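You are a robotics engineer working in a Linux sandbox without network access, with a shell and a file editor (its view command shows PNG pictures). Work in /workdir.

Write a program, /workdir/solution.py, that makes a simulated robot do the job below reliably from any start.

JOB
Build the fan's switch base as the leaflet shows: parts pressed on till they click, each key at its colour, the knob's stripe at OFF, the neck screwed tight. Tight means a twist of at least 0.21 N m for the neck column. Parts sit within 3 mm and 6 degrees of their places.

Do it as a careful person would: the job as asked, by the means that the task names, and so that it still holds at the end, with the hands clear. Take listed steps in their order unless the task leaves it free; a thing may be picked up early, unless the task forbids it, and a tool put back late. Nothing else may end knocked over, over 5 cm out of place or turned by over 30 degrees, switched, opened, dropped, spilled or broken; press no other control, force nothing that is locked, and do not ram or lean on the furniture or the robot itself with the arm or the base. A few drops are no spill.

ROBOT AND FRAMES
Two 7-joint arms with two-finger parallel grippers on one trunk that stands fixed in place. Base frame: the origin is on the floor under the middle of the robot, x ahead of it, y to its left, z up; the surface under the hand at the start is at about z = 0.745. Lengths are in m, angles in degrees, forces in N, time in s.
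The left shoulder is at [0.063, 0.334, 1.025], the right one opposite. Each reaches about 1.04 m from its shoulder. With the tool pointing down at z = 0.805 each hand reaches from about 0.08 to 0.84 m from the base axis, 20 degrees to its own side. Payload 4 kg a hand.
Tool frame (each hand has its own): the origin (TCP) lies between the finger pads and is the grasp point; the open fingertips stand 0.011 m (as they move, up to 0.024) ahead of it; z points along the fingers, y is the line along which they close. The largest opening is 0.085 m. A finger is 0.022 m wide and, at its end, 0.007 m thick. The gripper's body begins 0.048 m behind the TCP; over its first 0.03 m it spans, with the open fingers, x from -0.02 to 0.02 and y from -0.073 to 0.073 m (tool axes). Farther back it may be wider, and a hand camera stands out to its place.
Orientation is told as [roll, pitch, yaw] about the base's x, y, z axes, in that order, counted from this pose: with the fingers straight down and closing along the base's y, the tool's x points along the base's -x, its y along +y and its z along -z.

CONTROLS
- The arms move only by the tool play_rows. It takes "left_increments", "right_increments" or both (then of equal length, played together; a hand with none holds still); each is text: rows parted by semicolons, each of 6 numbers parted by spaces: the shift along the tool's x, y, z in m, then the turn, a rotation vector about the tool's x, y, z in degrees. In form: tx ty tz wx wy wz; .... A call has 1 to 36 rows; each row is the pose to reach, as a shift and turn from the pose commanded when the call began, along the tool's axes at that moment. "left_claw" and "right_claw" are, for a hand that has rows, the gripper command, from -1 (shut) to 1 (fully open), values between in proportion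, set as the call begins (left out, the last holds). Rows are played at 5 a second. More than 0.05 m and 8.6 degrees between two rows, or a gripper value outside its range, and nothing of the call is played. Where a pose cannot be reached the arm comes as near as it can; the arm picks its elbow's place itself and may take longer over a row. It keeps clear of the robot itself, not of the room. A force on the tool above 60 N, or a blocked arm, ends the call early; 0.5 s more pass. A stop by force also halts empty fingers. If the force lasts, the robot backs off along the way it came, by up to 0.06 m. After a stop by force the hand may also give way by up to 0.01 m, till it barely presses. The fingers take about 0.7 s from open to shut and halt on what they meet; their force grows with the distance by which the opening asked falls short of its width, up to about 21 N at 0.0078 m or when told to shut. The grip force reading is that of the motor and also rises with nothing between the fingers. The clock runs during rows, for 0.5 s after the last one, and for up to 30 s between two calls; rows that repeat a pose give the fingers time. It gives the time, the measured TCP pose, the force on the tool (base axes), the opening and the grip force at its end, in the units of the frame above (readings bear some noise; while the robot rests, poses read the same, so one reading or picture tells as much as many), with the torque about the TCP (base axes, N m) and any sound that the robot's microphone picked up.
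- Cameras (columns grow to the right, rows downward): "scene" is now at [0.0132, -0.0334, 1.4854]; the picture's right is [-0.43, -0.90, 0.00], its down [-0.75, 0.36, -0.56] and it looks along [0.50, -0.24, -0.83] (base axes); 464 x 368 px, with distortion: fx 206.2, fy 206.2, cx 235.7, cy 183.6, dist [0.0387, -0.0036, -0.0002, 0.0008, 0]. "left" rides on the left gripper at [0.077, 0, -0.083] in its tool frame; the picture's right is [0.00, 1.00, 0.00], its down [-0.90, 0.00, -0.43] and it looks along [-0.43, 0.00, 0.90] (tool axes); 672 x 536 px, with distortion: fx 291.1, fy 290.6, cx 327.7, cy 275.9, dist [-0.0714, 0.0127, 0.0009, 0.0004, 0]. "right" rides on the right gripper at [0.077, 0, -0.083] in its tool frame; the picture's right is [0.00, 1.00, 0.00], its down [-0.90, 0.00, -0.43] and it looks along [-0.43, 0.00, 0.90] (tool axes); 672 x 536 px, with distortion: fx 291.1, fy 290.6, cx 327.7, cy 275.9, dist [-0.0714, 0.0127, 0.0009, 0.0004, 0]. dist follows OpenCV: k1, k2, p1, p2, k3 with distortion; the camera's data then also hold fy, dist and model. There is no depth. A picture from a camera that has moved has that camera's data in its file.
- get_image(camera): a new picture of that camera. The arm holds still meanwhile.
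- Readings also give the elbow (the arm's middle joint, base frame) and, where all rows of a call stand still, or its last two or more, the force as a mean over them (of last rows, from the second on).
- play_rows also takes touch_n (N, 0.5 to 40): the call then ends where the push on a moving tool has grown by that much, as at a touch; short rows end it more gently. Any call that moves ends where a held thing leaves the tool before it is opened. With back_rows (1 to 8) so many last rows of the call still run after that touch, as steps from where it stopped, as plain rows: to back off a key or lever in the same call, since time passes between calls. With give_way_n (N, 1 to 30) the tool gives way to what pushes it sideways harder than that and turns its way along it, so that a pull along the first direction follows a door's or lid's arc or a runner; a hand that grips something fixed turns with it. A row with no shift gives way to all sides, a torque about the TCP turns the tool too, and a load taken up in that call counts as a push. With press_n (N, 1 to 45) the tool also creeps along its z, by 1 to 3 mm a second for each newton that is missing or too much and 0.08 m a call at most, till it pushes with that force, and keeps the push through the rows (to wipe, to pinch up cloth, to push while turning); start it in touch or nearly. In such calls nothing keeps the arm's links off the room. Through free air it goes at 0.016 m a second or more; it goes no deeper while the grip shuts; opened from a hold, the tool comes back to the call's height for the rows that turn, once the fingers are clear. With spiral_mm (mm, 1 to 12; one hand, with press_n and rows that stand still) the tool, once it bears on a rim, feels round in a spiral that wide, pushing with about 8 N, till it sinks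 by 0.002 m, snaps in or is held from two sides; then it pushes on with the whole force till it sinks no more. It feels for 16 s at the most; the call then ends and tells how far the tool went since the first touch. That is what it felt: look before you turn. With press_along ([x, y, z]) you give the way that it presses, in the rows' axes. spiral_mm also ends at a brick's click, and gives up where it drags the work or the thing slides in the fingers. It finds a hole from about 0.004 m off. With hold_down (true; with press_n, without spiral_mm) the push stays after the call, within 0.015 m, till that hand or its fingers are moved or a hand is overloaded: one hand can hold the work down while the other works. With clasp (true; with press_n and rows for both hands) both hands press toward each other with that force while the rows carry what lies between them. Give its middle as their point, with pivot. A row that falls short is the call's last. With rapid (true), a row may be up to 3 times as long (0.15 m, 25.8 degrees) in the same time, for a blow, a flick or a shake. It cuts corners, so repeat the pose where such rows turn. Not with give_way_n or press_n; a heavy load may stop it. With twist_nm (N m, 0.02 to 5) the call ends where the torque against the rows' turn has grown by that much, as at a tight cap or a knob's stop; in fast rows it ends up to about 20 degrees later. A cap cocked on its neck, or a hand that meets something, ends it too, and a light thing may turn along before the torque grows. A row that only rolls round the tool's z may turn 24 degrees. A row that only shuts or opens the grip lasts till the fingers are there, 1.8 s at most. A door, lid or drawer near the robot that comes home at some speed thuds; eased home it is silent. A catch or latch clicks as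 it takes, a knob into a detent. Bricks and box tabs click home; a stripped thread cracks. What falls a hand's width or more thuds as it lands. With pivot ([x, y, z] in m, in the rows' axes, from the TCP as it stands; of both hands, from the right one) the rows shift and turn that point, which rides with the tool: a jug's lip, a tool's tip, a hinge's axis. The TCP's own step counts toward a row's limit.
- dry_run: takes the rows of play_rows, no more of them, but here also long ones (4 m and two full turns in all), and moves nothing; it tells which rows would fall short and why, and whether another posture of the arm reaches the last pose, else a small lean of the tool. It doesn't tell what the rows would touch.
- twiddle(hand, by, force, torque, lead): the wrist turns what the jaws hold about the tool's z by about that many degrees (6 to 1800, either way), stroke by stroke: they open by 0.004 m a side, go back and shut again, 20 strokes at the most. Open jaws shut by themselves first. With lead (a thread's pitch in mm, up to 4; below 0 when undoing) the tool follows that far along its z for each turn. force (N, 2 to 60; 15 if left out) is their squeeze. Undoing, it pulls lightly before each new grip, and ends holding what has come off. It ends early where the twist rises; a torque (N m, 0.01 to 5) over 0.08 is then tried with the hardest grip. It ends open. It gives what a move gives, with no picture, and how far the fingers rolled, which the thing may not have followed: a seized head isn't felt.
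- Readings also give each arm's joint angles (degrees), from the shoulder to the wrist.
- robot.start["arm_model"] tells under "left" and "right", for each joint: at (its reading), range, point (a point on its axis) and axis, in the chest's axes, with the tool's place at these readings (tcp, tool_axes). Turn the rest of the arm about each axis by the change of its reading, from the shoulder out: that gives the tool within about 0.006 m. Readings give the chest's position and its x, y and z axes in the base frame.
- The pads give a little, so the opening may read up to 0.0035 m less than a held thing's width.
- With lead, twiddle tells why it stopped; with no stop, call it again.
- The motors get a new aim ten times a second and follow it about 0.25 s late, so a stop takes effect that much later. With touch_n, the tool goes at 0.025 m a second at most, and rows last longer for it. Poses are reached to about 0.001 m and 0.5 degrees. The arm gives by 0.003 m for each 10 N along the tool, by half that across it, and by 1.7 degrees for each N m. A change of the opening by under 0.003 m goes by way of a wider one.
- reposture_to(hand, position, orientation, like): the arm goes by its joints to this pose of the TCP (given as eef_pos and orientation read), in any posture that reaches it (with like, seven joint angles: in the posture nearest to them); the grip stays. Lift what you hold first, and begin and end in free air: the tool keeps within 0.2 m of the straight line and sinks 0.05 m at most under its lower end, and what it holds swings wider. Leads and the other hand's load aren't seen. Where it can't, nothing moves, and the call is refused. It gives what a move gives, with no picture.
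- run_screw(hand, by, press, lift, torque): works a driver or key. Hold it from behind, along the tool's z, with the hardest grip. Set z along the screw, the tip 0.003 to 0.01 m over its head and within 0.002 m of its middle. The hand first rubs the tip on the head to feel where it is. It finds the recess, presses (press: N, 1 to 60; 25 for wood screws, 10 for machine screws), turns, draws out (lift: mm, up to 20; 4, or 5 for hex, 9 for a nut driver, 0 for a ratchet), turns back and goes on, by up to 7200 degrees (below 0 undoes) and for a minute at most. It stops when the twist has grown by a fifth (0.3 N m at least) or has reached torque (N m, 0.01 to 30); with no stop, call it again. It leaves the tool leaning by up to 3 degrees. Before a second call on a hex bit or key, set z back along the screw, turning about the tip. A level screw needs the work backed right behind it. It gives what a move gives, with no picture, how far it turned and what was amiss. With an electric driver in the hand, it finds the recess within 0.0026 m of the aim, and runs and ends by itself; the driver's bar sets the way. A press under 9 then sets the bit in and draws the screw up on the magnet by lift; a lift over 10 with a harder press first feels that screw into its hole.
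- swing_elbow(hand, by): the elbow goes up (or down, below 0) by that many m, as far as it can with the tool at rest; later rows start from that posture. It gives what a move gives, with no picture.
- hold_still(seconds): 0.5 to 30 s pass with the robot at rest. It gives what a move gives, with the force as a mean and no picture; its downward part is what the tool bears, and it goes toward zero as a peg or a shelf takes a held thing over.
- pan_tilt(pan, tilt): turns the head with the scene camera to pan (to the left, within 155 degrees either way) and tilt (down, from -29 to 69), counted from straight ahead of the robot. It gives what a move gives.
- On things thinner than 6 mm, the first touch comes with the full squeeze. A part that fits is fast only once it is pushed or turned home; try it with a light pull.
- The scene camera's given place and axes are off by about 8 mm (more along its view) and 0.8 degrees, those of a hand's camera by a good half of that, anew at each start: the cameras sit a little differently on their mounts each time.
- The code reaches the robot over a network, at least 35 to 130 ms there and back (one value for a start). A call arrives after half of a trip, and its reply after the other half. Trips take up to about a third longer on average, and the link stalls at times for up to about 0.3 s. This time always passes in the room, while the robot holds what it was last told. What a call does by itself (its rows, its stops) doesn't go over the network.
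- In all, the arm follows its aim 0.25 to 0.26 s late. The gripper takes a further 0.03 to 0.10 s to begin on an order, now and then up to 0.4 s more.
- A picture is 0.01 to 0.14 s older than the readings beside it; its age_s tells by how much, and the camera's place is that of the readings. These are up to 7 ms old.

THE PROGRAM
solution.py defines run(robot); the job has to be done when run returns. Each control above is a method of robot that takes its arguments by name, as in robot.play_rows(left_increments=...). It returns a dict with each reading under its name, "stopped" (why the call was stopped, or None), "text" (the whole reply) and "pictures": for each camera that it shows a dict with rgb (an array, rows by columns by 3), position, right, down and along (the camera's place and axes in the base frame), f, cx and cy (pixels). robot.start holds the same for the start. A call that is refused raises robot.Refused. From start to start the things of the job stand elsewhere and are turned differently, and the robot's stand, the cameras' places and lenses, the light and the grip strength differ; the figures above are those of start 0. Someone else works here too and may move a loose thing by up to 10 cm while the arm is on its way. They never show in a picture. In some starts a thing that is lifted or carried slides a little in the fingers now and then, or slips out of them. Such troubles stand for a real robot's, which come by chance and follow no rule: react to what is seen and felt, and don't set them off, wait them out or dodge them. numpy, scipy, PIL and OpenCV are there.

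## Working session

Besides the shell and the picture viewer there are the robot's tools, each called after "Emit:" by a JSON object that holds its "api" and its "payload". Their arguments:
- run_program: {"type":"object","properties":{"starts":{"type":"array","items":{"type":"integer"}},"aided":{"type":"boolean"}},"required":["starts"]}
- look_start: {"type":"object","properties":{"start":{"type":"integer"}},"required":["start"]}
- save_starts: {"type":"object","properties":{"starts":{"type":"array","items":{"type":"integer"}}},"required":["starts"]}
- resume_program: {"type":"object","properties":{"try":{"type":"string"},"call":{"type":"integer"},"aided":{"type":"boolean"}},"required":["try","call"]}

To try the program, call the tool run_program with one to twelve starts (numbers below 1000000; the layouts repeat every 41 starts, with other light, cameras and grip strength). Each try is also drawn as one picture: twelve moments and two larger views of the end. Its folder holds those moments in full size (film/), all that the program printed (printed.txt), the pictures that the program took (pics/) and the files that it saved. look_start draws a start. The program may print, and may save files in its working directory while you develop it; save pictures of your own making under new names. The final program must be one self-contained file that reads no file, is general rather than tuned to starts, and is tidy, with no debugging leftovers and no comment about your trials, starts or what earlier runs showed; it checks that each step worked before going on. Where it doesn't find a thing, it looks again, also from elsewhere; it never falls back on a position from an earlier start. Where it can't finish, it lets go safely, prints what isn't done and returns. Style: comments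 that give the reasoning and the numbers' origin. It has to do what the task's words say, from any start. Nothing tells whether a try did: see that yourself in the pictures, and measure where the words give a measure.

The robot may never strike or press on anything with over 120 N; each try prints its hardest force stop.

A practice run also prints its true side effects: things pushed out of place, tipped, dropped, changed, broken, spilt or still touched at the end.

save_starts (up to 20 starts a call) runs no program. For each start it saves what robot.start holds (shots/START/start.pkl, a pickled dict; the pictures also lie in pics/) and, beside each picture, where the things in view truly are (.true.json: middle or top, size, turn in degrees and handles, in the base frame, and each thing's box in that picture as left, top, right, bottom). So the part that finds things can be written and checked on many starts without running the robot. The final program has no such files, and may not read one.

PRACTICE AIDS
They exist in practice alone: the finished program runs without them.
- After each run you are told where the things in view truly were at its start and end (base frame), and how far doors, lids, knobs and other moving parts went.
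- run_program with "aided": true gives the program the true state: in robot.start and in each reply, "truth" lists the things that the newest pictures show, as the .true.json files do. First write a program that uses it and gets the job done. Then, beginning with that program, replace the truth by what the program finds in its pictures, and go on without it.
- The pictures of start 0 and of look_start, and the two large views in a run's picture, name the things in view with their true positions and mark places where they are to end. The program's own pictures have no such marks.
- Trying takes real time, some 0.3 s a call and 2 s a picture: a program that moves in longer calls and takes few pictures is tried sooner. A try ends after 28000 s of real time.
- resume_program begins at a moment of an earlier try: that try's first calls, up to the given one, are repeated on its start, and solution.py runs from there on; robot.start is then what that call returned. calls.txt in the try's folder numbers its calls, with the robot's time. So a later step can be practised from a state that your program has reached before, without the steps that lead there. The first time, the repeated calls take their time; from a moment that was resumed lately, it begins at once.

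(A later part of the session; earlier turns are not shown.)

```bash
cd /workdir; ls; ls src dev; wc -l src/*; cat src/00_head.py
```

```text
__pycache__
dev
pics
runs
shots
solution.py
src
start0
dev:
L
bak
base.py
build.py
c1.py
c2.py
c3.py
c4.py
cases
cases.py
collect.py
colours.pkl
dbg.py
drift.py
drops.py
e1.py
e2.py
e3.py
edit.py
explore1.py
explore2.py
explore3.py
g1.py
hold_all.py
hold_get.py
hold_t2.py
hold_test.py
holds.pkl
k1.py
k2.py
k3.py
k4.py
k5.py
k6.py
k7.py
k8.py
k9.py
lib.py
m1.py
m2.py
m3.py
m4.py
m5.py
mfit.py
mount20.pkl
mount31.pkl
mounts.pkl
o1.txt
o2.txt
p1.py
p2.py
p3.py
pall.sh
par.sh
proto1.py
proto2.py
proto3.py
proto4.py
proto5.py
proto6.py
proto7.py
proto_lib.py
reach.py
rec.py
replay.py
s1.py
s2.py
s3.py
s34.py
s4.py
sheet.py
state.py
t34.py
t_ast.py
t_cap.py
t_foot.py
t_hop.py
t_side.py
tail.py
truth.py
v.png
v1.png
v2.png
v3.png

src:
00_head.py
10_geometry.py
20_models.py
30_view.py
40_scene.py
45_parts.py
50_hand.py
60_plan.py
70_job.py
    10 src/00_head.py
   259 src/10_geometry.py
   102 src/20_models.py
   185 src/30_view.py
   362 src/40_scene.py
   106 src/45_parts.py
   303 src/50_hand.py
   263 src/60_plan.py
   557 src/70_job.py
  2147 total
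import copy
import functools
import itertools
import re

import cv2
import numpy as np
from scipy.spatial import cKDTree
from scipy.spatial.transform import Rotation
```

```bash
cd /workdir; cat src/70_job.py
```

```text
# ----------------------------------------------------------------------------------------------
# Keeping track of the bench
# ----------------------------------------------------------------------------------------------
SHIFTED = (3, 3, 0, 0, 0, 2)        # how far off a guess of the foot's pose may be, see `fit`
FOOT_SEEN = 0.42                    # the share of its edges: a true fit finds 0.45 to 0.8, one off along an axis under 0.4


class Lookout:
    """Moves the working hand about and keeps the scene up to date from its pictures."""

    def __init__(self, hand, parts):
        self.hand = hand
        self.foot, self.leaflet = Thing("foot", FOOT), Thing("leaflet", LEAFLET)
        # Big things are sought first: once found, they explain the look-alikes on them.
        self.loose = sorted(parts, key=lambda part: -np.prod(part.shape.hi - part.shape.lo))
        self.scene = Scene(self.foot, [self.leaflet] + self.loose)

    def go(self, goal, opening=None):
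        hand, room = self.hand, Room(self.scene, self.hand.load)
        for last_resort in (False, True):
            if last_resort:
                hand.untangle()
            rows = route(hand, room, goal, max(hand.width, opening or 0))
            if hand.set_elbow_for(rows):
                return hand.move(rows, opening)
        raise Trouble("the arm has no safe posture for the way there")

    def picture_from(self, T):
        self.go(T, None if self.hand.load else OPEN)
        return self.hand.picture()

    def look(self, place, size, side=0, left_out=()):
        """A picture of a place, a little aslant; `side` is how far round from the robot's side."""
        sight = leaning(heading(place - self.hand.shoulder) + side, 30 if side else 15)
        return self.picture_from(viewpoint(self.hand, self.scene, place, size, sight, left_out))

    def survey(self, offset=0):
        """Up to six overlapping pictures of the whole bench, from above the leaflet's height."""
        views = []
        for radius, distance, lean, bearings in ((0.46, 0.38, 0, (-28, 8, 44)), (0.8, 0.4, 24, (34, 6, -22))):
            for bearing in np.add(bearings, offset):
                place = np.r_[self.hand.shoulder[:2], TABLE] + turn(EZ, bearing) @ EX * radius
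                T = viewing(place, distance, tool_axes(180 + bearing, leaning(bearing, lean)))
                if self.hand.way(self.hand.aim, T):
                    views.append(self.picture_from(T))
        return views

    def get_bearings(self):
        """Find everything. The foot's many edges, seen from four sides, also tell how the camera
        sits on the hand, which takes the error of later fits from about 6 mm down to 0.5."""
        hand, scene, foot = self.hand, self.scene, self.foot
        for offset in (0, 9, -9):
            hand.mount_error = np.eye(4)
            views = self.survey(offset)
            places = at_height(grid((0.4, -0.7), (0.9, 0.05), 0.005), TABLE).reshape(-1, 3)        # mostly bare wood
            seen = [(view, view.project(places)) for view in views]
            hand.wood = np.median(np.vstack([look_up(view.rgb, pixels)[view.shows(pixels)] for view, pixels in seen]), 0)
            T = scene.search(Thing("foot", FOOT_HULL, period=180), views)[0]
            if T is None:
                continue
            T = pose(np.r_[T[:2, 3], TABLE + BOARD_THICKNESS], turn(EZ, heading(T[:3, 0])))
            for yaw, lean, distance in ((95, 22, 0.25), (170, -18, 0.25), (265, 22, 0.25), (225, -10, 0.22)):
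                axes = tool_axes(yaw, leaning(yaw, lean))
                views.append(self.picture_from(viewing(T[:3, 3] + 0.02 * EZ, distance, axes)))
            T = fit(FOOT_HULL, T, views, (16, 12, 8, 5, 3, 3), (20, 20, 0, 0, 0, 10), tint="teal", calibrate=hand)[0]
            T = best_fit(fit(FOOT, T @ pose(R=turn(EZ, yaw)), views[-4:], (2,), (1, 1, 0, 0, 0, 1)) for yaw in (0, 180))[0]
            T, share = fit(FOOT, T, views, (2, 2, 1.5, 1.5, 1.5, 1.5), (10, 10, 0, 0, 0, 5), calibrate=hand)
            if share > 0.45:
                break
        else:
            raise Trouble("the foot is not to be found")
        foot.T, hand.rack = T, RACK + T[:3, 3] * [1, 1, 0]
        scene.board = fit(BOARD, shifted(T, -BOARD_THICKNESS * EZ), views, (4, 3, 2), (10, 10, 0, 0, 0, 3))[0]
        self.leaflet.T = scene.find_leaflet(foot, views)
        self.search_missing(views)
        scene.map_bench(views)

    def search_missing(self, views):
        for part in self.loose:
            if part.T is None:
                T, merit = self.scene.search(part, views)
                part.T = T if merit > FOUND - 0.1 else None         # a close look has the last word

    def spot(self, part, views):
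        """Find a part anew in these close pictures, the last being the newest. Says whether it lies as
        was thought; its pose becomes None if it is not there at all."""
        scene, before = self.scene, part.T
        T, merit = scene.search(part, views, part.middle, 0.012)
        sharp = T is not None and scene.stands_out(part, T, views[-1])
        if T is not None and not sharp and scene.agreement(part, T, views[-1]) < UNSURE + 0.1:
            merit = 0
        newest = views if part.astray else views[-1:]
        if merit < (FOUND if sharp else SURE) and (wider := scene.search(part, newest, part.middle, 0.13))[1] > merit + 0.05:
            (T, merit), views = wider, newest
        part.T = part.right_way_round(scene.measure(part, T, views), views) if merit > FOUND else None
        return part.T is not None and part.apart(before) < 0.004

    def check_others(self, view, busy):
        """Someone may have moved a part: drop those that this picture shows to be gone, and seek them in it."""
        scene = self.scene
        for part in [part for part in self.loose if part is not busy and part.T is not None]:
            if scene.agreement(part, part.T, view) < 0.15 and not scene.stands_out(part, part.T, view):
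                T, merit = scene.search(part, [view], part.middle, 0.13)
                part.T = T if merit > FOUND else None

    def find(self, part, thorough):
        """Look at a part from near by, seeking it ever farther if it is not where it was. Gives the pictures.
        One will do for a part that stands upright on the bench. It takes three to tell the height and slant
        of a stray one, and to be sure that one has fallen over."""
        last = None if part.T is None else part.T.copy()
        wider = [(0, 0.13, None), (90, 0.1, None), (-90, 0.1, None)]
        for side, size, offset in [(0, 0, None)] + wider + [(0, 0, offset) for offset in (0, 12, -12)]:
            if offset is not None:
                self.search_missing(self.survey(offset))
            elif size and last is not None:
                part.T = last
                self.spot(part, [self.look(part.middle, size, side, [part])])
            for _ in range(3):
                if part.T is None:
                    break
                aimed_at, thorough = part.middle, thorough or part.astray or part.T[2, 2] < 0.7
                sides = (side + 100, side - 100, side) if thorough else (side,)
                views = [self.look(aimed_at, part.shape.radius, each, [part]) for each in sides]
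                self.check_others(views[-1], part)
                self.spot(part, views)
                if part.T is not None and np.linalg.norm(part.middle - aimed_at) < 0.04 and (thorough or part.T[2, 2] > 0.7):
                    return views
            part.T = None
        raise Trouble("it is not to be found")

    def fit_foot(self, views, T, shape=None, left_out=None):
        """The foot stands loose and shifts as parts go in. Its edges run only 3 mm apart, so the fit is begun
        from several places round T, and in doubt from ever more along each of its axes. Gives the pose and
        the share of its edges that were found."""
        shape, hiding = shape or self.foot.shape, self.scene.hiding(self.foot, T, self.hand.load, left_out)
        line = 3 * MM * np.arange(-8, 9)[:, None]
        for offsets in [np.vstack([[0, 0], circle(3 * MM, n=6)])] + 2 * [line * [1, 0], line * [0, 1]]:
            T = best_fit(fit(shape, T @ pose(np.r_[xy, 0]), views, (3, 2), SHIFTED, hiding) for xy in offsets)[0]
            T, share = fit(shape, T, views, (2, 1.5, 1.5), SHIFTED, hiding)
            if share > FOOT_SEEN + 0.08:
                break
        return T, share

    def track_foot(self, view):
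        """Fit the foot in this close picture; in doubt, seek it from higher up. Says whether the close fit holds."""
        foot = self.foot
        T, share = self.fit_foot([view], foot.T)
        if share > FOOT_SEEN:
            foot.T = T
            return True
        self.hand.slide(0.07 * EZ)
        for side in (0, 90, -90):
            views, starts = [self.look(foot.middle, 0.15, side, [foot])], [foot.T]
            if (T := self.scene.search(foot, views, foot.middle, 0.13)[0]) is not None:
                starts.append(pose(np.r_[T[:2, 3], self.scene.floor(T[:2, 3])], turn(EZ, heading(T[:3, 0]))))
            T, share = best_fit(self.fit_foot(views, start) for start in starts)
            if share > FOOT_SEEN:
                close, share = self.fit_foot([view], T)
                agreed = share > 0.25 and gap(close, T) < 0.003
                foot.T = close if agreed else T
                return agreed
        raise Trouble("the foot is not to be found")

    def add_to_foot(self, part, seat):
        self.foot.shape = self.foot.shape.joined(part.shape, seat)
        if part.shape is PANEL:
            self.foot.tint, self.scene.deck = "white", seat[2, 3] + 8.8 * MM
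        self.loose.remove(part)
        self.scene.things.remove(part)


# ----------------------------------------------------------------------------------------------
# The job
# ----------------------------------------------------------------------------------------------
CLICK_FORCES = (12, 16)     # N. Parts click at 8 to 12 N, and slide in the fingers from about 19
TIGHT = (0.28, 0.28, 0.28, 0.25, 0.23)      # N m: a third above the 0.21 asked, about what the pads can pass on
PITCH = 1.25                # mm, of the neck's thread


class Job:
    """The right hand reaches everything, so it does all the work and the left keeps out of its way."""

    def __init__(self, robot):
        readings = dict(robot.start)
        self.hand, self.idle = Hand(robot, "right", readings), Hand(robot, "left", readings)
        self.inside, self.keys, self.outside = make_parts()
        self.to_do = self.inside + self.keys + self.outside
        self.lookout = Lookout(self.hand, self.to_do)
        self.scene, self.foot, self.go = self.lookout.scene, self.lookout.foot, self.lookout.go
        self.landmarks, self.held_width = None, 0.0         # how the held part looked, and how wide it was, when taken

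    def build(self):
        for hand in (self.idle, self.hand):         # first up, over anything that may be on the bench
            if hand.aim[2, 3] < 1.04:
                hand.slide((1.05 - hand.aim[2, 3]) * EZ, 0.04)
        self.idle.move(route(self.idle, Room(self.scene), pose((0.3, 0.42, 1.1), tool_axes(80)), OPEN))
        self.lookout.get_bearings()
        for part in self.inside:
            self.assemble(part)
        self.read_key_places()
        outer = [key for key in self.keys if self.levers(key)]
        for part in outer:
            self.assemble(part)
        self.click_together(outer)
        for part in [key for key in self.keys if key not in outer] + self.outside:
            self.assemble(part)

    def assemble(self, part):
        """Take a part and fit it. Each time it is put down for a better grasp, or lost, is one try."""
        troubled = False
        for _ in range(16):
            try:
                grasp = self.take(part, troubled)
                if grasp.seat is not None and self.seat(part, grasp):
                    if self.finish(part, grasp.seat):
                        self.to_do.remove(part)
                    self.lookout.add_to_foot(part, grasp.seat)
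                    return
                self.put_down(part, grasp.rest)
            except SETBACKS as trouble:
                print(f"{part.name}: {trouble}")
                troubled = True
                self.back_off()
        raise Trouble(f"the {part.name} could not be fitted")

    # --- taking and putting down ---
    def take(self, part, thorough):
        hand, lookout, shunned = self.hand, self.lookout, part.shunned
        views = lookout.find(part, thorough)
        for _ in range(3):          # a last look from just above it, as it may have been moved meanwhile
            part.shunned = shunned
            grasp = choose_grasp(hand, self.scene, part, self.foot.T)
            part.shunned = shunned + [grasp.at(part.T)]         # till the part is in hand
            up = grasp.way_up(part.T) * self.rise_over(part, grasp.at(part.T), grasp.opening)
            self.go(hand.drawn_in(shifted(grasp.at(part.T), up)), grasp.opening)
            views = views[-3:] + [hand.picture()]
            if lookout.spot(part, views):
                break
            if part.T is None or part.apart(hand.aim @ inv(grasp.tool), up) > 0.02:
                raise Trouble("it is no longer where it was")
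        else:
            raise Trouble("it is not clear how it lies")
        T = grasp.at(part.T)
        over = hand.drawn_in(shifted(T, 0.8 * up))
        hand.play(between(hand.aim, over, 0.004) + between(over, T, 0.004), touch_n=4)
        miss = apply(inv(T), hand.pose[:3, 3])
        if np.linalg.norm(miss) > 3.5 * MM:
            raise Trouble("the fingers met something on their way down")
        hand.set_opening(0)
        if not -0.004 < hand.width - grasp.grip.width < (0.035 if grasp.skew else 0.003):
            hand.set_opening(grasp.opening)
            raise Trouble("the fingers did not close on its faces")
        # The fingers centre it between them; along their faces it stays as far off as they landed.
        hand.load, hand.held_at = part, shifted(inv(grasp.tool), -apply(inv(T), hand.pose[:3, 3]) * [1, 0, 1])
        part.astray, part.shunned, self.held_width = True, [], hand.width
        self.note_hold()
        hand.slide(0.025 * EZ, 0.01)
        return grasp

    def rise_over(self, part, T, opening):
        """How far the hand must rise from T for its fingertips to be well above the part."""
        tips = apply(T, np.c_[rectangle(-0.011, 0.011, -opening / 2, opening / 2), np.full(4, fingertip(opening))])
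        return max(apply(part.T, part.shape.corners)[:, 2].max() - tips[:, 2].min() + 0.012, 0.03)

    def open_round(self, part):
        """Open the fingers as wide as there is room for."""
        hand, room = self.hand, Room(self.scene, part)
        openings = np.minimum(hand.width + np.array([14, 9, 6, 4.5]) * MM, OPEN)
        hand.set_opening(next((w for w in openings if room.beside(hand.pose, w) > MM), openings[-1]))
< truncated lines 272-288 >
... way, so it comes in
        high and goes the last stretch by feel. Says whether it got there untouched."""
        hand = self.hand
        self.go(hand.drawn_in(shifted(T, 0.025 * EZ)))
        return not hand.play([hand.drawn_in(T) for T in between(hand.aim, T, 0.003)], touch_n=3)

    def back_off(self):
        """After trouble: get clear, and put down what is still held."""
        hand = self.hand
        try:
            hand.play(between(hand.aim, shifted(hand.aim, np.clip(TABLE + 0.18 - hand.aim[2, 3], 0.002, 0.04) * EZ), 0.008))
            if hand.load:
                self.put_down(hand.load, UPRIGHT)
        except SETBACKS:
            if hand.load:           # no better place: set it down on whatever is below
                hand.feel(-0.15 * EZ, 2, 0.004)
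                self.open_round(hand.load)
                self.leave(hand.load)

    # --- fitting ---
    def seat(self, part, grasp):
        """Bring the held part down into its place. False if it is better put down and taken anew."""
        hand = self.hand

        def over_seat(height, aside=0.0):
            return shifted(self.foot.T @ grasp.seat @ inv(hand.held_at), height * EZ + aside * self.foot.T[:3, 1])

        for _ in range(3):
            # The panel would hide the foot from above its place, so the look is taken from before it.
            T, room = over_seat(part.catch + 0.010, -0.13 * (part.shape is PANEL)), Room(self.scene, part)
            while part.shape is PANEL and room.free(T, hand.width, part, hand.held_at) < 0.01:
                T = shifted(T, 0.01 * EZ)
            if not self.lower_to(T) or abs(hand.width - self.held_width) > 2.5 * MM:
                hand.held_at = shifted(hand.held_at, 0.015 * EZ)        # it has slid off its faces, or the foot was moved
                hand.slide(0.025 * EZ, 0.005)
                self.lookout.track_foot(hand.picture())
                return False
            view = hand.picture()
            if not self.check_hold(view):
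                return False
            if self.lookout.track_foot(view):
                if gap(hand.aim, over_seat(part.catch + 0.010)) > 0.008:
                    self.go(over_seat(part.catch + 0.008))
                if self.insert(part, over_seat):
                    return True
                hand.slide((part.catch + 0.010) * EZ, 0.003)
        return False

    def note_hold(self):
        """While the part still lies as it was found, note where its edges show: a point on either side
        of each, in tool axes, and the colour step between the two."""
        hand = self.hand
        view = hand.picture().with_load()
        if hand.load.shape is KNOB:
            hand.held_at = hand.held_at @ pose(R=turn(EZ, stripe_turn(view, hand.pose @ hand.held_at) or 0))
        _, points, rate, offset, strength = match_edges(view, hand.load.shape, hand.pose @ hand.held_at, 2.5)
        pixel = rate / (rate ** 2).sum(1, keepdims=True)
        pairs = np.array([points + (offset + side)[:, None] * pixel for side in (-0.7, 0.7)])[:, strength > 0.4]
        self.landmarks = apply(inv(hand.pose), pairs), colour_step(view, pairs[:, None])[0], hand.held_at

    def check_hold(self, view):
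        """See whether those edges have moved. A part that has slid a little along the fingers, or a round one
        that has spun in them, is allowed for; says False if it has tipped or slid far. A slide along the
        line of sight hardly shows, so for a key, with its narrow socket, little is too far."""
        hand, part = self.hand, self.hand.load
        pairs, before, hand.held_at = self.landmarks
        spun = stripe_turn(view, hand.pose @ hand.held_at) if part.shape is KNOB else 0
        if spun is None:
            return False
        # The ways in which it may have moved: mm along the tool's x and z, degrees about its y and z.
        ways = list(itertools.product(range(-3, 4), np.arange(0, 14, 0.5), (0, -2, 2, -4, 4, -7, 7, -10, 10, -15, 15), [0]))
        if part.shape is PANEL:
            ways += itertools.product((-1, 0, 1), range(5), [0], np.arange(-10, 10, 0.25))
        ways, pad = np.array(ways), (fingertip(hand.width) - 0.008) * EZ
        slides = np.array([shifted(turned(np.eye(4), turn(EY, tip) @ turn(EZ, spin - spun), pad), [x * MM, 0, z * MM])
                           for x, z, tip, spin in ways])
        now = colour_step(view, np.array([place_all(hand.pose @ slides, side) for side in pairs]))
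        unlikely = np.abs(ways) @ [0.015, 0.002, 0.008, 0.008]          # weight draws a part down, and seldom aside
        merit = (np.minimum(now, before) / (before + 3)).sum(1) * (1 - unlikely)
        best, still = merit.argmax(), np.abs(ways).sum(1).argmin()
        best = best if merit[best] > merit[still] + 3 + 0.04 * len(before) else still
        hand.held_at = slides[best] @ hand.held_at
        return abs(ways[best, 2]) < 3 and np.hypot(*ways[best, :2]) < (2 if part in self.keys else 7)

    def sink(self, part, over_seat):
        """Lower the part by feel. Where it lands on a rim, the hand feels round for the way in; that
        must not be done to a part that is in, as it would drag the foot along."""
        hand = self.hand
        down = 0.0075 if part.shape is NECK else 0.003      # the neck comes to rest on its thread, 4.5 mm up

        def height():
            return hand.pose[2, 3] - over_seat(0)[2, 3]

        start = over_seat(part.catch + 0.005)
        hand.play(between(hand.aim, start, 0.002) + [start], touch_n=2.5)
        for _ in range(3):
            if not hand.feel(-(height() + 0.006) * EZ, 2.5, 0.002) and not hand.clicks:
                return False
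            if height() < down or hand.clicks:
                return True
            if height() > part.catch + 0.006:
                return False
            if not hand.play([hand.aim] * 4, press_n=8, spiral_mm=3) and height() > down + 0.0012:
                return False
            if height() < down + 0.0012 or hand.clicks:
                return True
        return False

    def peck(self, part, over_seat):
        """Lower a key or the knob. Feeling round sideways may spring the part below out of its catches, so
        from a rim it is lifted and set down anew, at the likeliest spot that no landing has ruled out.
        The aim is good to about 1.2 mm, and a chamfer draws the part in from about as far."""
        hand, seat = self.hand, over_seat(0)
        spots = at_height(grid((-4, -4), (4.1, 4.1), 0.25), 0.0) * MM
        chance = np.exp(-(spots ** 2).sum(2) / (2 * (1.2 * MM) ** 2))
        over, rim, deepest = (part.catch + 0.003) * EZ, 0.0, np.inf
        for _ in range(16):
            lifted, start = shifted(hand.aim, max(seat[2, 3] + over[2] - hand.aim[2, 3], 0) * EZ), shifted(seat, over)
            rows = [lifted] + between(lifted, start, 0.002) + between(start, shifted(start, -(over[2] + 0.006) * EZ), 0.001)
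            stopped = hand.play(rows, touch_n=3.5)          # with what the late stop adds, still short of the 8 N that click
            landed = (hand.pose - seat)[:3, 3]
            if not stopped or landed[2] > part.catch + 0.006:
                return False
            if landed[2] < max(0.003, rim - 0.7 * part.catch):
                return True
            rim = max(rim, landed[2])
            if landed[2] < deepest - 0.3 * MM:      # on the chamfer, perhaps: push again from here
                over, deepest = landed, landed[2]
            else:
                ruled_out = max(1.1 * MM - (rim - landed[2]), 0.4 * MM)
                chance *= 1 - 0.97 * np.exp(-(np.abs(spots - landed)[..., :2].max(2) / ruled_out) ** 4)
                over, deepest = spots.reshape(-1, 3)[cv2.GaussianBlur(chance, (0, 0), 2).argmax()] + (rim + 0.002) * EZ, rim
        return False

    def levers(self, part):
        """An outer key, pressed by itself, levers the switch block out of its catches."""
        return part in self.keys and abs(part.seat[0]) > 0.03

    def insert(self, part, over_seat):
        """Lower the held part, push it home and open the fingers. False, with the part still held, if it has to
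        be lifted off again: after a pop, only a push through a loose part takes the one below back into its catches."""
        hand, hand.clicks = self.hand, 0
        rides = part in self.keys or part.shape is KNOB
        clicks = 1 + (rides and hand.sprung)
        if not (self.peck if rides else self.sink)(part, over_seat):
            return False
        if part.shape is NECK:
            return True
        if not self.levers(part):
            self.push(CLICK_FORCES[:1] if part.button is None else CLICK_FORCES, clicks)
        self.open_round(part)
        if part.button is not None and hand.clicks and hand.sprung and not self.levers(part):
            hand.set_opening(0)
            return False
        return True

    def finish(self, part, seat):
        """Leave the part and see that it is in: by its click, or else in a picture. Says whether it is done with."""
        hand = self.hand
        if part.shape is NECK:
            return self.screw(part)
        self.leave(part)
        clicked = hand.clicks and not hand.sprung and not self.levers(part)
        if not clicked or part.shape is KNOB:
            self.inspect(part, seat)
        if not clicked and part.button is not None and not self.levers(part):
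            self.press_home(part, seat)
        return not self.levers(part)

    def push(self, forces, clicks):
        """Push down, harder each time, till so many clicks were heard. The arm gives 0.55 mm for each newton."""
        hand = self.hand
        for force in forces:
            more = force - max(hand.reading("force")[2], 0)         # a call that ran out of rows leaves its push on
            if hand.clicks < clicks and more > 1:
                hand.feel(-(0.005 + 0.00055 * more) * EZ, more, 0.0012)

    def press(self, tips, opening, forces, clicks):
        """Push with the fingertips at this pose in the foot's frame."""
        hand = self.hand
        T = self.foot.T @ shifted(tips, fingertip(opening) * EZ)
        self.go(shifted(T, 0.03 * EZ))
        hand.move(between(hand.aim, shifted(T, 0.028 * EZ), 0.01) * 3, opening)
        hand.move(between(hand.aim, shifted(T, 0.006 * EZ), 0.008))
        hand.feel(-0.012 * EZ, 1.5, 0.001)
        self.push(forces, clicks)
        hand.slide(0.035 * EZ, 0.012)

    def press_home(self, part, seat):
        """Click a part in with the shut fingertips, which can push harder than a grip holds."""
        hand, hand.clicks = self.hand, 0
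        for forces in ((16, 20), (20, 26), (26,)):
            self.press(pose(apply(seat, part.button), self.foot.T[:3, :3].T @ hand.aim[:3, :3]), 0.0, forces, 1)
            if hand.clicks and not hand.sprung:
                return
            self.inspect(part, seat)
        raise Trouble("it does not click")

    def click_together(self, keys):
        """The outer keys were only set on. Pressed at once, one under each fingertip, they have no leverage
        on the block. Should it spring out all the same, the next key takes it home again."""
        hand, hand.clicks = self.hand, 0
        tops = [key.seat + key.button for key in keys]
        clicks = len(keys) + hand.sprung
        for tips, opening in ((np.mean(tops, 0), 0.080), (np.mean(tops, 0), 0.080), (tops[0], 0.0), (tops[1], 0.0)):
            self.press(pose(tips, tool_axes(-90)), opening, (20, 26, 32) if opening else CLICK_FORCES, clicks)
            if hand.clicks >= len(keys):
                self.to_do = [part for part in self.to_do if part not in keys]
                return
            self.lookout.track_foot(hand.picture())

    def screw(self, neck):
        """Turn the neck down its thread, some four turns, and say whether it came tight. One call manages
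        about two turns. Should the pads slip before the first torque is reached, a lower one will do."""
        hand, turned_by, tight = self.hand, 0, False
        hand.unload()
        for torque in TIGHT:
            reply = hand.call("twiddle", hand=hand.name, by=max(1700 - turned_by, 200), force=30, torque=torque,
                              lead=1.2 * PITCH)
            turned_by += reply["fingers rolled"]
            if "twist" in (reply["stopped"] or ""):
                if tight := turned_by > 900:
                    break
                hand.call("twiddle", hand=hand.name, by=-60, force=30)      # too soon: ease a crossed thread
        hand.aim = hand.pose
        hand.set_opening(0.045)
        hand.slide(self.rise_over(neck, hand.aim, hand.width) * EZ, 0.012)
        return tight

    def inspect(self, part, seat):
        """A picture from where the hand is: the part has to be in its place in the foot."""
        view = self.hand.picture()
        T, share = self.lookout.fit_foot([view], self.foot.T, self.foot.shape.joined(part.shape, seat), part)
        self.foot.T = T if share > FOOT_SEEN else self.foot.T
        part.T, edges = self.scene.refine(part, self.foot.T @ seat, [view], (3, 2, 1.5), (2, 2, 0, 0, 0, 3))
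        colours = self.scene.agreement(part, part.T, view)          # says nothing where it is of the foot's colour
        if colours < FOUND and (colours < 0.2 or edges < 0.35) or part.apart(self.foot.T @ seat) > 0.003:
            raise Trouble("it is not in its place")

    def read_key_places(self):
        """Each key goes above the patch of its colour on the panel."""
        places = np.array([(x, COLOUR_MARK_Y, 38.8) for x in KEY_PLACES]) * MM
        spots = places[:, None] + at_height(grid((-8, -2), (9, 3), 2).reshape(-1, 2), 0.0) * MM
        for side in (0, 60, -60):
            view = self.lookout.look(apply(self.foot.T, places.mean(0)), 0.08, side, [self.foot])
            if self.lookout.track_foot(view):
                pixels = view.project(apply(self.foot.T, spots))
                match = np.mean([look_up(view.tint(key.tint), pixels) / 255 * view.shows(pixels) for key in self.keys], 2)
                order = max(itertools.permutations(range(4)), key=lambda order: match[range(4), order].sum())
                if np.sort(match[range(4), order])[1] > 0.5:        # three clear patches settle the fourth
                    for key, i in zip(self.keys, order):
                        key.seat[0] = places[i, 0]
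                    return
        raise Trouble("the colours on the panel cannot be read")

    def withdraw(self):
        """Leave the work with the hand empty and well clear of it."""
        if self.hand.load:
            self.back_off()
        self.go(pose(self.hand.shoulder + [0.4, -0.12, 0], tool_axes(170)), OPEN)


def run(robot):
    job = Job(robot)
    for step in (job.build, job.withdraw):
        try:
            step()
        except SETBACKS as trouble:
            print(f"Stopped: {trouble}.")
    print("Not fitted: " + ", ".join(part.name for part in job.to_do) + "." if job.to_do else "The switch base is built.")
```

```bash
cd /workdir; sed -n 266,292p src/70_job.py; cat src/45_parts.py; cat dev/hold_test.py dev/hold_t2.py; cat dev/build.py
```

```text
    def open_round(self, part):
        """Open the fingers as wide as there is room for."""
        hand, room = self.hand, Room(self.scene, part)
        openings = np.minimum(hand.width + np.array([14, 9, 6, 4.5]) * MM, OPEN)
        hand.set_opening(next((w for w in openings if room.beside(hand.pose, w) > MM), openings[-1]))

    def leave(self, part):
        """Draw the open fingers off the part the way they came."""
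        hand = self.hand
        hand.unload()
        hand.slide(unit(EZ - hand.aim[2, 1] * hand.aim[:3, 1]) * self.rise_over(part, hand.aim, hand.width), 0.012)

    def put_down(self, part, rest):
        hand = self.hand
        if self.lower_to(shifted(choose_rest(hand, self.scene, part, rest), 0.010 * EZ)):
            hand.feel(-0.032 * EZ, 2, 0.002)
        self.open_round(part)
        self.leave(part)
        part.astray = False

    def lower_to(self, T):
        """Carry the held part to there. It may slide down the fingers on the way, so it comes in
        high and goes the last stretch by feel. Says whether it got there untouched."""
        hand = self.hand
        self.go(hand.drawn_in(shifted(T, 0.025 * EZ)))
        return not hand.play([hand.drawn_in(T) for T in between(hand.aim, T, 0.003)], touch_n=3)


# ----------------------------------------------------------------------------------------------
# The parts: where they go, and by which faces they can be held
# ----------------------------------------------------------------------------------------------
class Grip:
    """Two opposite upright faces (mm), `width` apart along the heading `across` and `length` long,
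    from z0 up to z1. `ledge` says that they stand on something that the fingertips must stay above."""

    def __init__(self, across, width, length, z0, z1, at=(0, 0), ledge=False):
        self.across, self.width = across, width * MM
        self.centre = np.r_[at, (z0 + z1) / 2] * MM
        shares = grid((-0.45, -0.45), (0.5, 0.5), 0.1).reshape(-1, 2)
        self.face = np.array([(0, y * length, z * (z1 - z0)) for y, z in shares]) * MM
        self.ample = min(22 / length, 1) * min(22 / (z1 - z0), 1)       # the share of the face that a pad can cover
        self.lowest = (z0 + 1.2) * MM if ledge else -1.0


class Part(Thing):
    """`seat` is its place in the foot (mm). `catch` is how far above that it first meets something if
    it comes down beside its place, `lowest` how near to its underside the fingertips may come
    there, and `button` where shut fingers can press it home (None if it has no click)."""

    def __init__(self, name, shape, rests, period, grips, seat, catch, lowest, button=None):
        super().__init__(name, shape, rests, period)
        self.grips, self.seat, self.catch, self.lowest = grips, np.array(seat) * MM, catch * MM, lowest * MM
        self.button = None if button is None else np.array(button) * MM
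        self.shunned = []       # the tool poses of the tries to take it that came to nothing

    def holds(self):
        """(grip, closing direction) for all ways to close on it; a round grip (across None) has many."""
        level = heading(np.cross(self.T[2, :3], EZ))
        return [(grip, turn(EZ, across)) for grip in self.grips
                for across in (level + np.arange(0, 180, 15) if grip.across is None else [grip.across])]

    def seats(self):
        """Its poses in the foot's frame that all count as right."""
        return [pose(self.seat, turn(EZ, yaw)) for yaw in range(0, 360, self.period or 30)]

    def right_way_round(self, T, views):
        """A pose that fits its outline, with what the outline cannot tell put right."""
        return self.likest(T, self.T)


class Capacitor(Part):
    """Fallen over, it has much the same outline both ways round, but for the two brass tabs on its top."""

    def right_way_round(self, T, views):
        tabs = np.array(list(itertools.product((-14, -13, -12, 12, 13, 14), [0], (20.5, 21.5, 22.5)))) * MM
        other = T @ turned(np.eye(4), OVERTURNED, self.shape.solids[0].middle)
        brass = [np.mean([look_up(view.tint("yellow"), view.project(apply(each, tabs))) / 255 for view in views])
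                 for each in (T, other)]
        return self.likest(other if T[2, 2] < 0.7 and brass[1] > brass[0] + 0.2 else T, self.T)


class Key(Part):
    """A key's two ends have much the same outline, but the socket shows as a dark spot in one of them."""

    def right_way_round(self, T, views):
        votes = 0.1 * T[:3, 2] @ self.T[:3, 2]          # if neither end shows, it lies as was thought
        patches = grid((-4.5, -3), (5, 4), 1.5).reshape(-1, 2), circle(8.5)
        for view, (z, out) in itertools.product(views, ((0.0, -1), (self.shape.hi[2], 1))):
            facing = out * T[:3, 2] @ unit(view.pose[:3, 3] - apply(T, z * EZ))
            spot, ring = (view.project(apply(T, at_height(xy * MM, z))) for xy in patches)
            if facing > 0.4 and view.shows(ring).all():
                light = view.rgb.sum(2) + 30.0
                socket = np.percentile(look_up(light, spot), 20) < 0.9 * np.percentile(look_up(light, ring), 25)
                votes += facing * (-out if socket else out)
        return self.likest(T if votes > 0 else T @ turned(np.eye(4), OVERTURNED, self.shape.middle), self.T)


def stripe_turn(view, T):
    """By how many degrees the knob's stripe is turned from where the pose T has it, or None if it does
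    not show. It is the bright line, 2.7 mm wide, with the sharpest steps on both sides."""
    lines = np.array(list(itertools.product(np.arange(-6, 6, 0.15), np.arange(-25, 25.1, 0.5))))      # mm aside, degrees
    y = np.arange(0, 15, 0.5)
    xy = np.stack(np.broadcast_arrays(lines[:, :1] - np.tan(np.radians(lines[:, 1:])) * (y - 8), y), -1)
    a, b, c, d = (sample(view.tone, view.project(apply(T, at_height(xy + [dx, 0], 16.5) * MM))).sum(2)
                  for dx in (-1.85, -0.85, 0.85, 1.85))
    steps = np.sort(np.sqrt(np.maximum(b - a, 0) * np.maximum(c - d, 0)), 1)[:, -20:-3].mean(1)
    return lines[steps.argmax(), 1] if steps.max() > 30 else None       # 90 to 180 on the stripe, under 10 off it


def make_parts():
    """The parts in the leaflet's order. The keys' places are read from the panel later."""
    upright, lying = [UPRIGHT], ON_SIDES[:1]
    inside = [Part("weight", WEIGHT, upright + ON_SIDES[2:3], 180, [Grip(0, 36, 70, 0, 22), Grip(90, 70, 36, 0, 22)],
                   seat=(-46, 26, 10), catch=19, lowest=5),
              Capacitor("capacitor", CAPACITOR, upright + lying, 180, [Grip(0, 36, 13, 0, 19), Grip(90, 13, 36, 0, 19)],
                        seat=(0, -2, 10), catch=6, lowest=7.5, button=(0, 0, 18.7)),
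              Part("switch block", BLOCK, upright + ON_SIDES[:2], 360,
                   [Grip(90, 20, 60, 0, 18), Grip(0, 43, 9, 18, 34, (0, -3), ledge=True)],
                   seat=(0, -42, 10), catch=6, lowest=7.5, button=(14.5, -3, 41)),
              Part("timer", TIMER, upright + ON_SIDES, 360, [Grip(0, 48, 40, 0, 21), Grip(90, 40, 48, 0, 21)],
                   seat=(52, 20, 10), catch=6, lowest=7.5, button=(4, 0, 40.5)),
              Part("panel", PANEL, upright, 360, [Grip(None, 38, 8, 8.8, 21, (0, 40), ledge=True)],
                   seat=(0, 0, 30), catch=26, lowest=10),
              Part("neck", NECK, upright + lying, 0, [Grip(None, 30, 8, 24, 52)], seat=(0, 40, 51), catch=11, lowest=28)]
    keys = [Key(f"{colour} key", shape, upright + lying + ON_SIDES[2:3], 180,
                [Grip(90, 28, 23, 0, 13), Grip(0, 23, 28, 0, 13)],
                seat=(0, -45, 44), catch=7, lowest=2, button=(0, 0, 14)) for colour, shape in KEYS.items()]
    outside = [Part("knob", KNOB, upright, 360, [Grip(None, 32, 8, 0, 16)],
                    seat=(56, 20, 41), catch=9.5, lowest=3, button=(0, 0, 16.5)),
               Part("lens", LENS, upright + lying, 0, [Grip(None, 16, 6, 0, 11)],
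                    seat=(-52, 20, 39), catch=6, lowest=2, button=(0, 0, 15))]
    return inside, keys, outside
import sys,pickle,types,itertools
from dbg import *
H=pickle.load(open('holds.pkl','rb'));g=load();cache={}
def setup(h):
    if h['run'] not in cache: cache.clear();cache[h['run']]=quick(h['run'],g)[1]
    P=cache[h['run']];part={p.name:p for p in sum(g['make_parts'](),[])}[h['part']]
    va=P[h['a']-1][1]();hand=va.hand
    job=g['Job'].__new__(g['Job']);job.hand=hand;job.keys=[part] if 'key' in h['part'] else []
    hand.load,hand.held_at=part,h['held'];pic=hand.picture;hand.picture=lambda:va
    job.note_hold();del hand.picture;hand.load=None
    vb=P[h['b']-1][1]();hand.load=part
    return job,va,vb
if __name__=='__main__':
    globals().update({k:g[k] for k in 'MM turned shifted turn EY EZ fingertip colour_step place_all'.split()})
    rows=[]
    for i,h in enumerate(H):
        if h['part']=='knob' or i%2!=int(sys.argv[1]): continue
        job,va,vb=setup(h);hand=job.hand;pairs,before,_=job.landmarks;hand.load=None
        ways = list(itertools.product(range(-3, 4), np.arange(0, 14, 0.5), (0, -2, 2, -4, 4, -7, 7, -10, 10, -15, 15), [0]))
        ways, pad = np.array(ways), (fingertip(hand.width) - 0.008) * EZ
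        slides = np.array([shifted(turned(np.eye(4), turn(EY, tip), pad), [x * MM, 0, z * MM]) for x, z, tip, spin in ways])
        now = colour_step(vb, np.array([place_all(hand.pose @ slides, side) for side in pairs]))
        merit = (np.minimum(now, before) / (before + 3)).sum(1) * (1 - np.abs(ways) @ [0.015, 0.002, 0.008, 0.008])
        still=np.abs(ways).sum(1).argmin();b=merit.argmax();n=len(before);zonly=np.flatnonzero((ways[:,0]==0)&(ways[:,2]==0));bz=zonly[merit[zonly].argmax()]
        rows.append((i,h['run'],h['part'],h['ok'],n,merit[still]/n,merit[b]/n,ways[b,:3],merit[bz]/n,ways[bz,1]))
    pickle.dump(rows,open(f'/tmp/hold{sys.argv[1]}.pkl','wb'))
from hold_test import *
globals().update({k:g[k] for k in 'MM turned shifted turn EY EZ fingertip colour_step place_all sample apply match_edges'.split()})
rows=[]
for i,h in enumerate(H):
    if 'key' not in h['part'] or i%2!=int(sys.argv[1]): continue
    job,va,vb=setup(h);hand=job.hand;part=hand.load;hand.load=None;res=[]
    C=apply(h['held'],part.shape.corners);x0,x1,z0,z1=C[:,0].min(),C[:,0].max(),C[:,2].min(),C[:,2].max()
    for v in (va,vb):
        o=[]
        for x,z in ((x1,z1),(x0+0.0007,z0+0.0003)):
            p=v.project(apply(v.tool,np.array([(x,y,z) for y in np.linspace(-.008,.008,17)])))
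            s=np.arange(-9,4.1,0.25);L=p[:,None]+s[:,None]*[0,1]
            d=np.linalg.norm(sample(v.tone,L+[0,.6])-sample(v.tone,L-[0,.6]),axis=2);m=np.sqrt(d).mean(0);o+=[s[m.argmax()]]
        res.append(o)
    res=np.array(res);rows.append((i,h['run'],h['part'],h['ok'],res[0],res[1]-res[0],h['t'],h['r'][1]))
pickle.dump(rows,open(f'/tmp/hold{sys.argv[1]}.pkl','wb'))
# python dev/build.py [extra.py]  -> solution.py (src + optional practice-only tail)
import sys,glob
txt=''.join(open(f).read() for f in sorted(glob.glob('/workdir/src/*.py')))
import re
txt=re.sub(r'\n{4,}','\n\n\n',txt)
for e in sys.argv[1:]: txt+='\n\n'+open(e).read()
open('/workdir/solution.py','w').write(txt)
```

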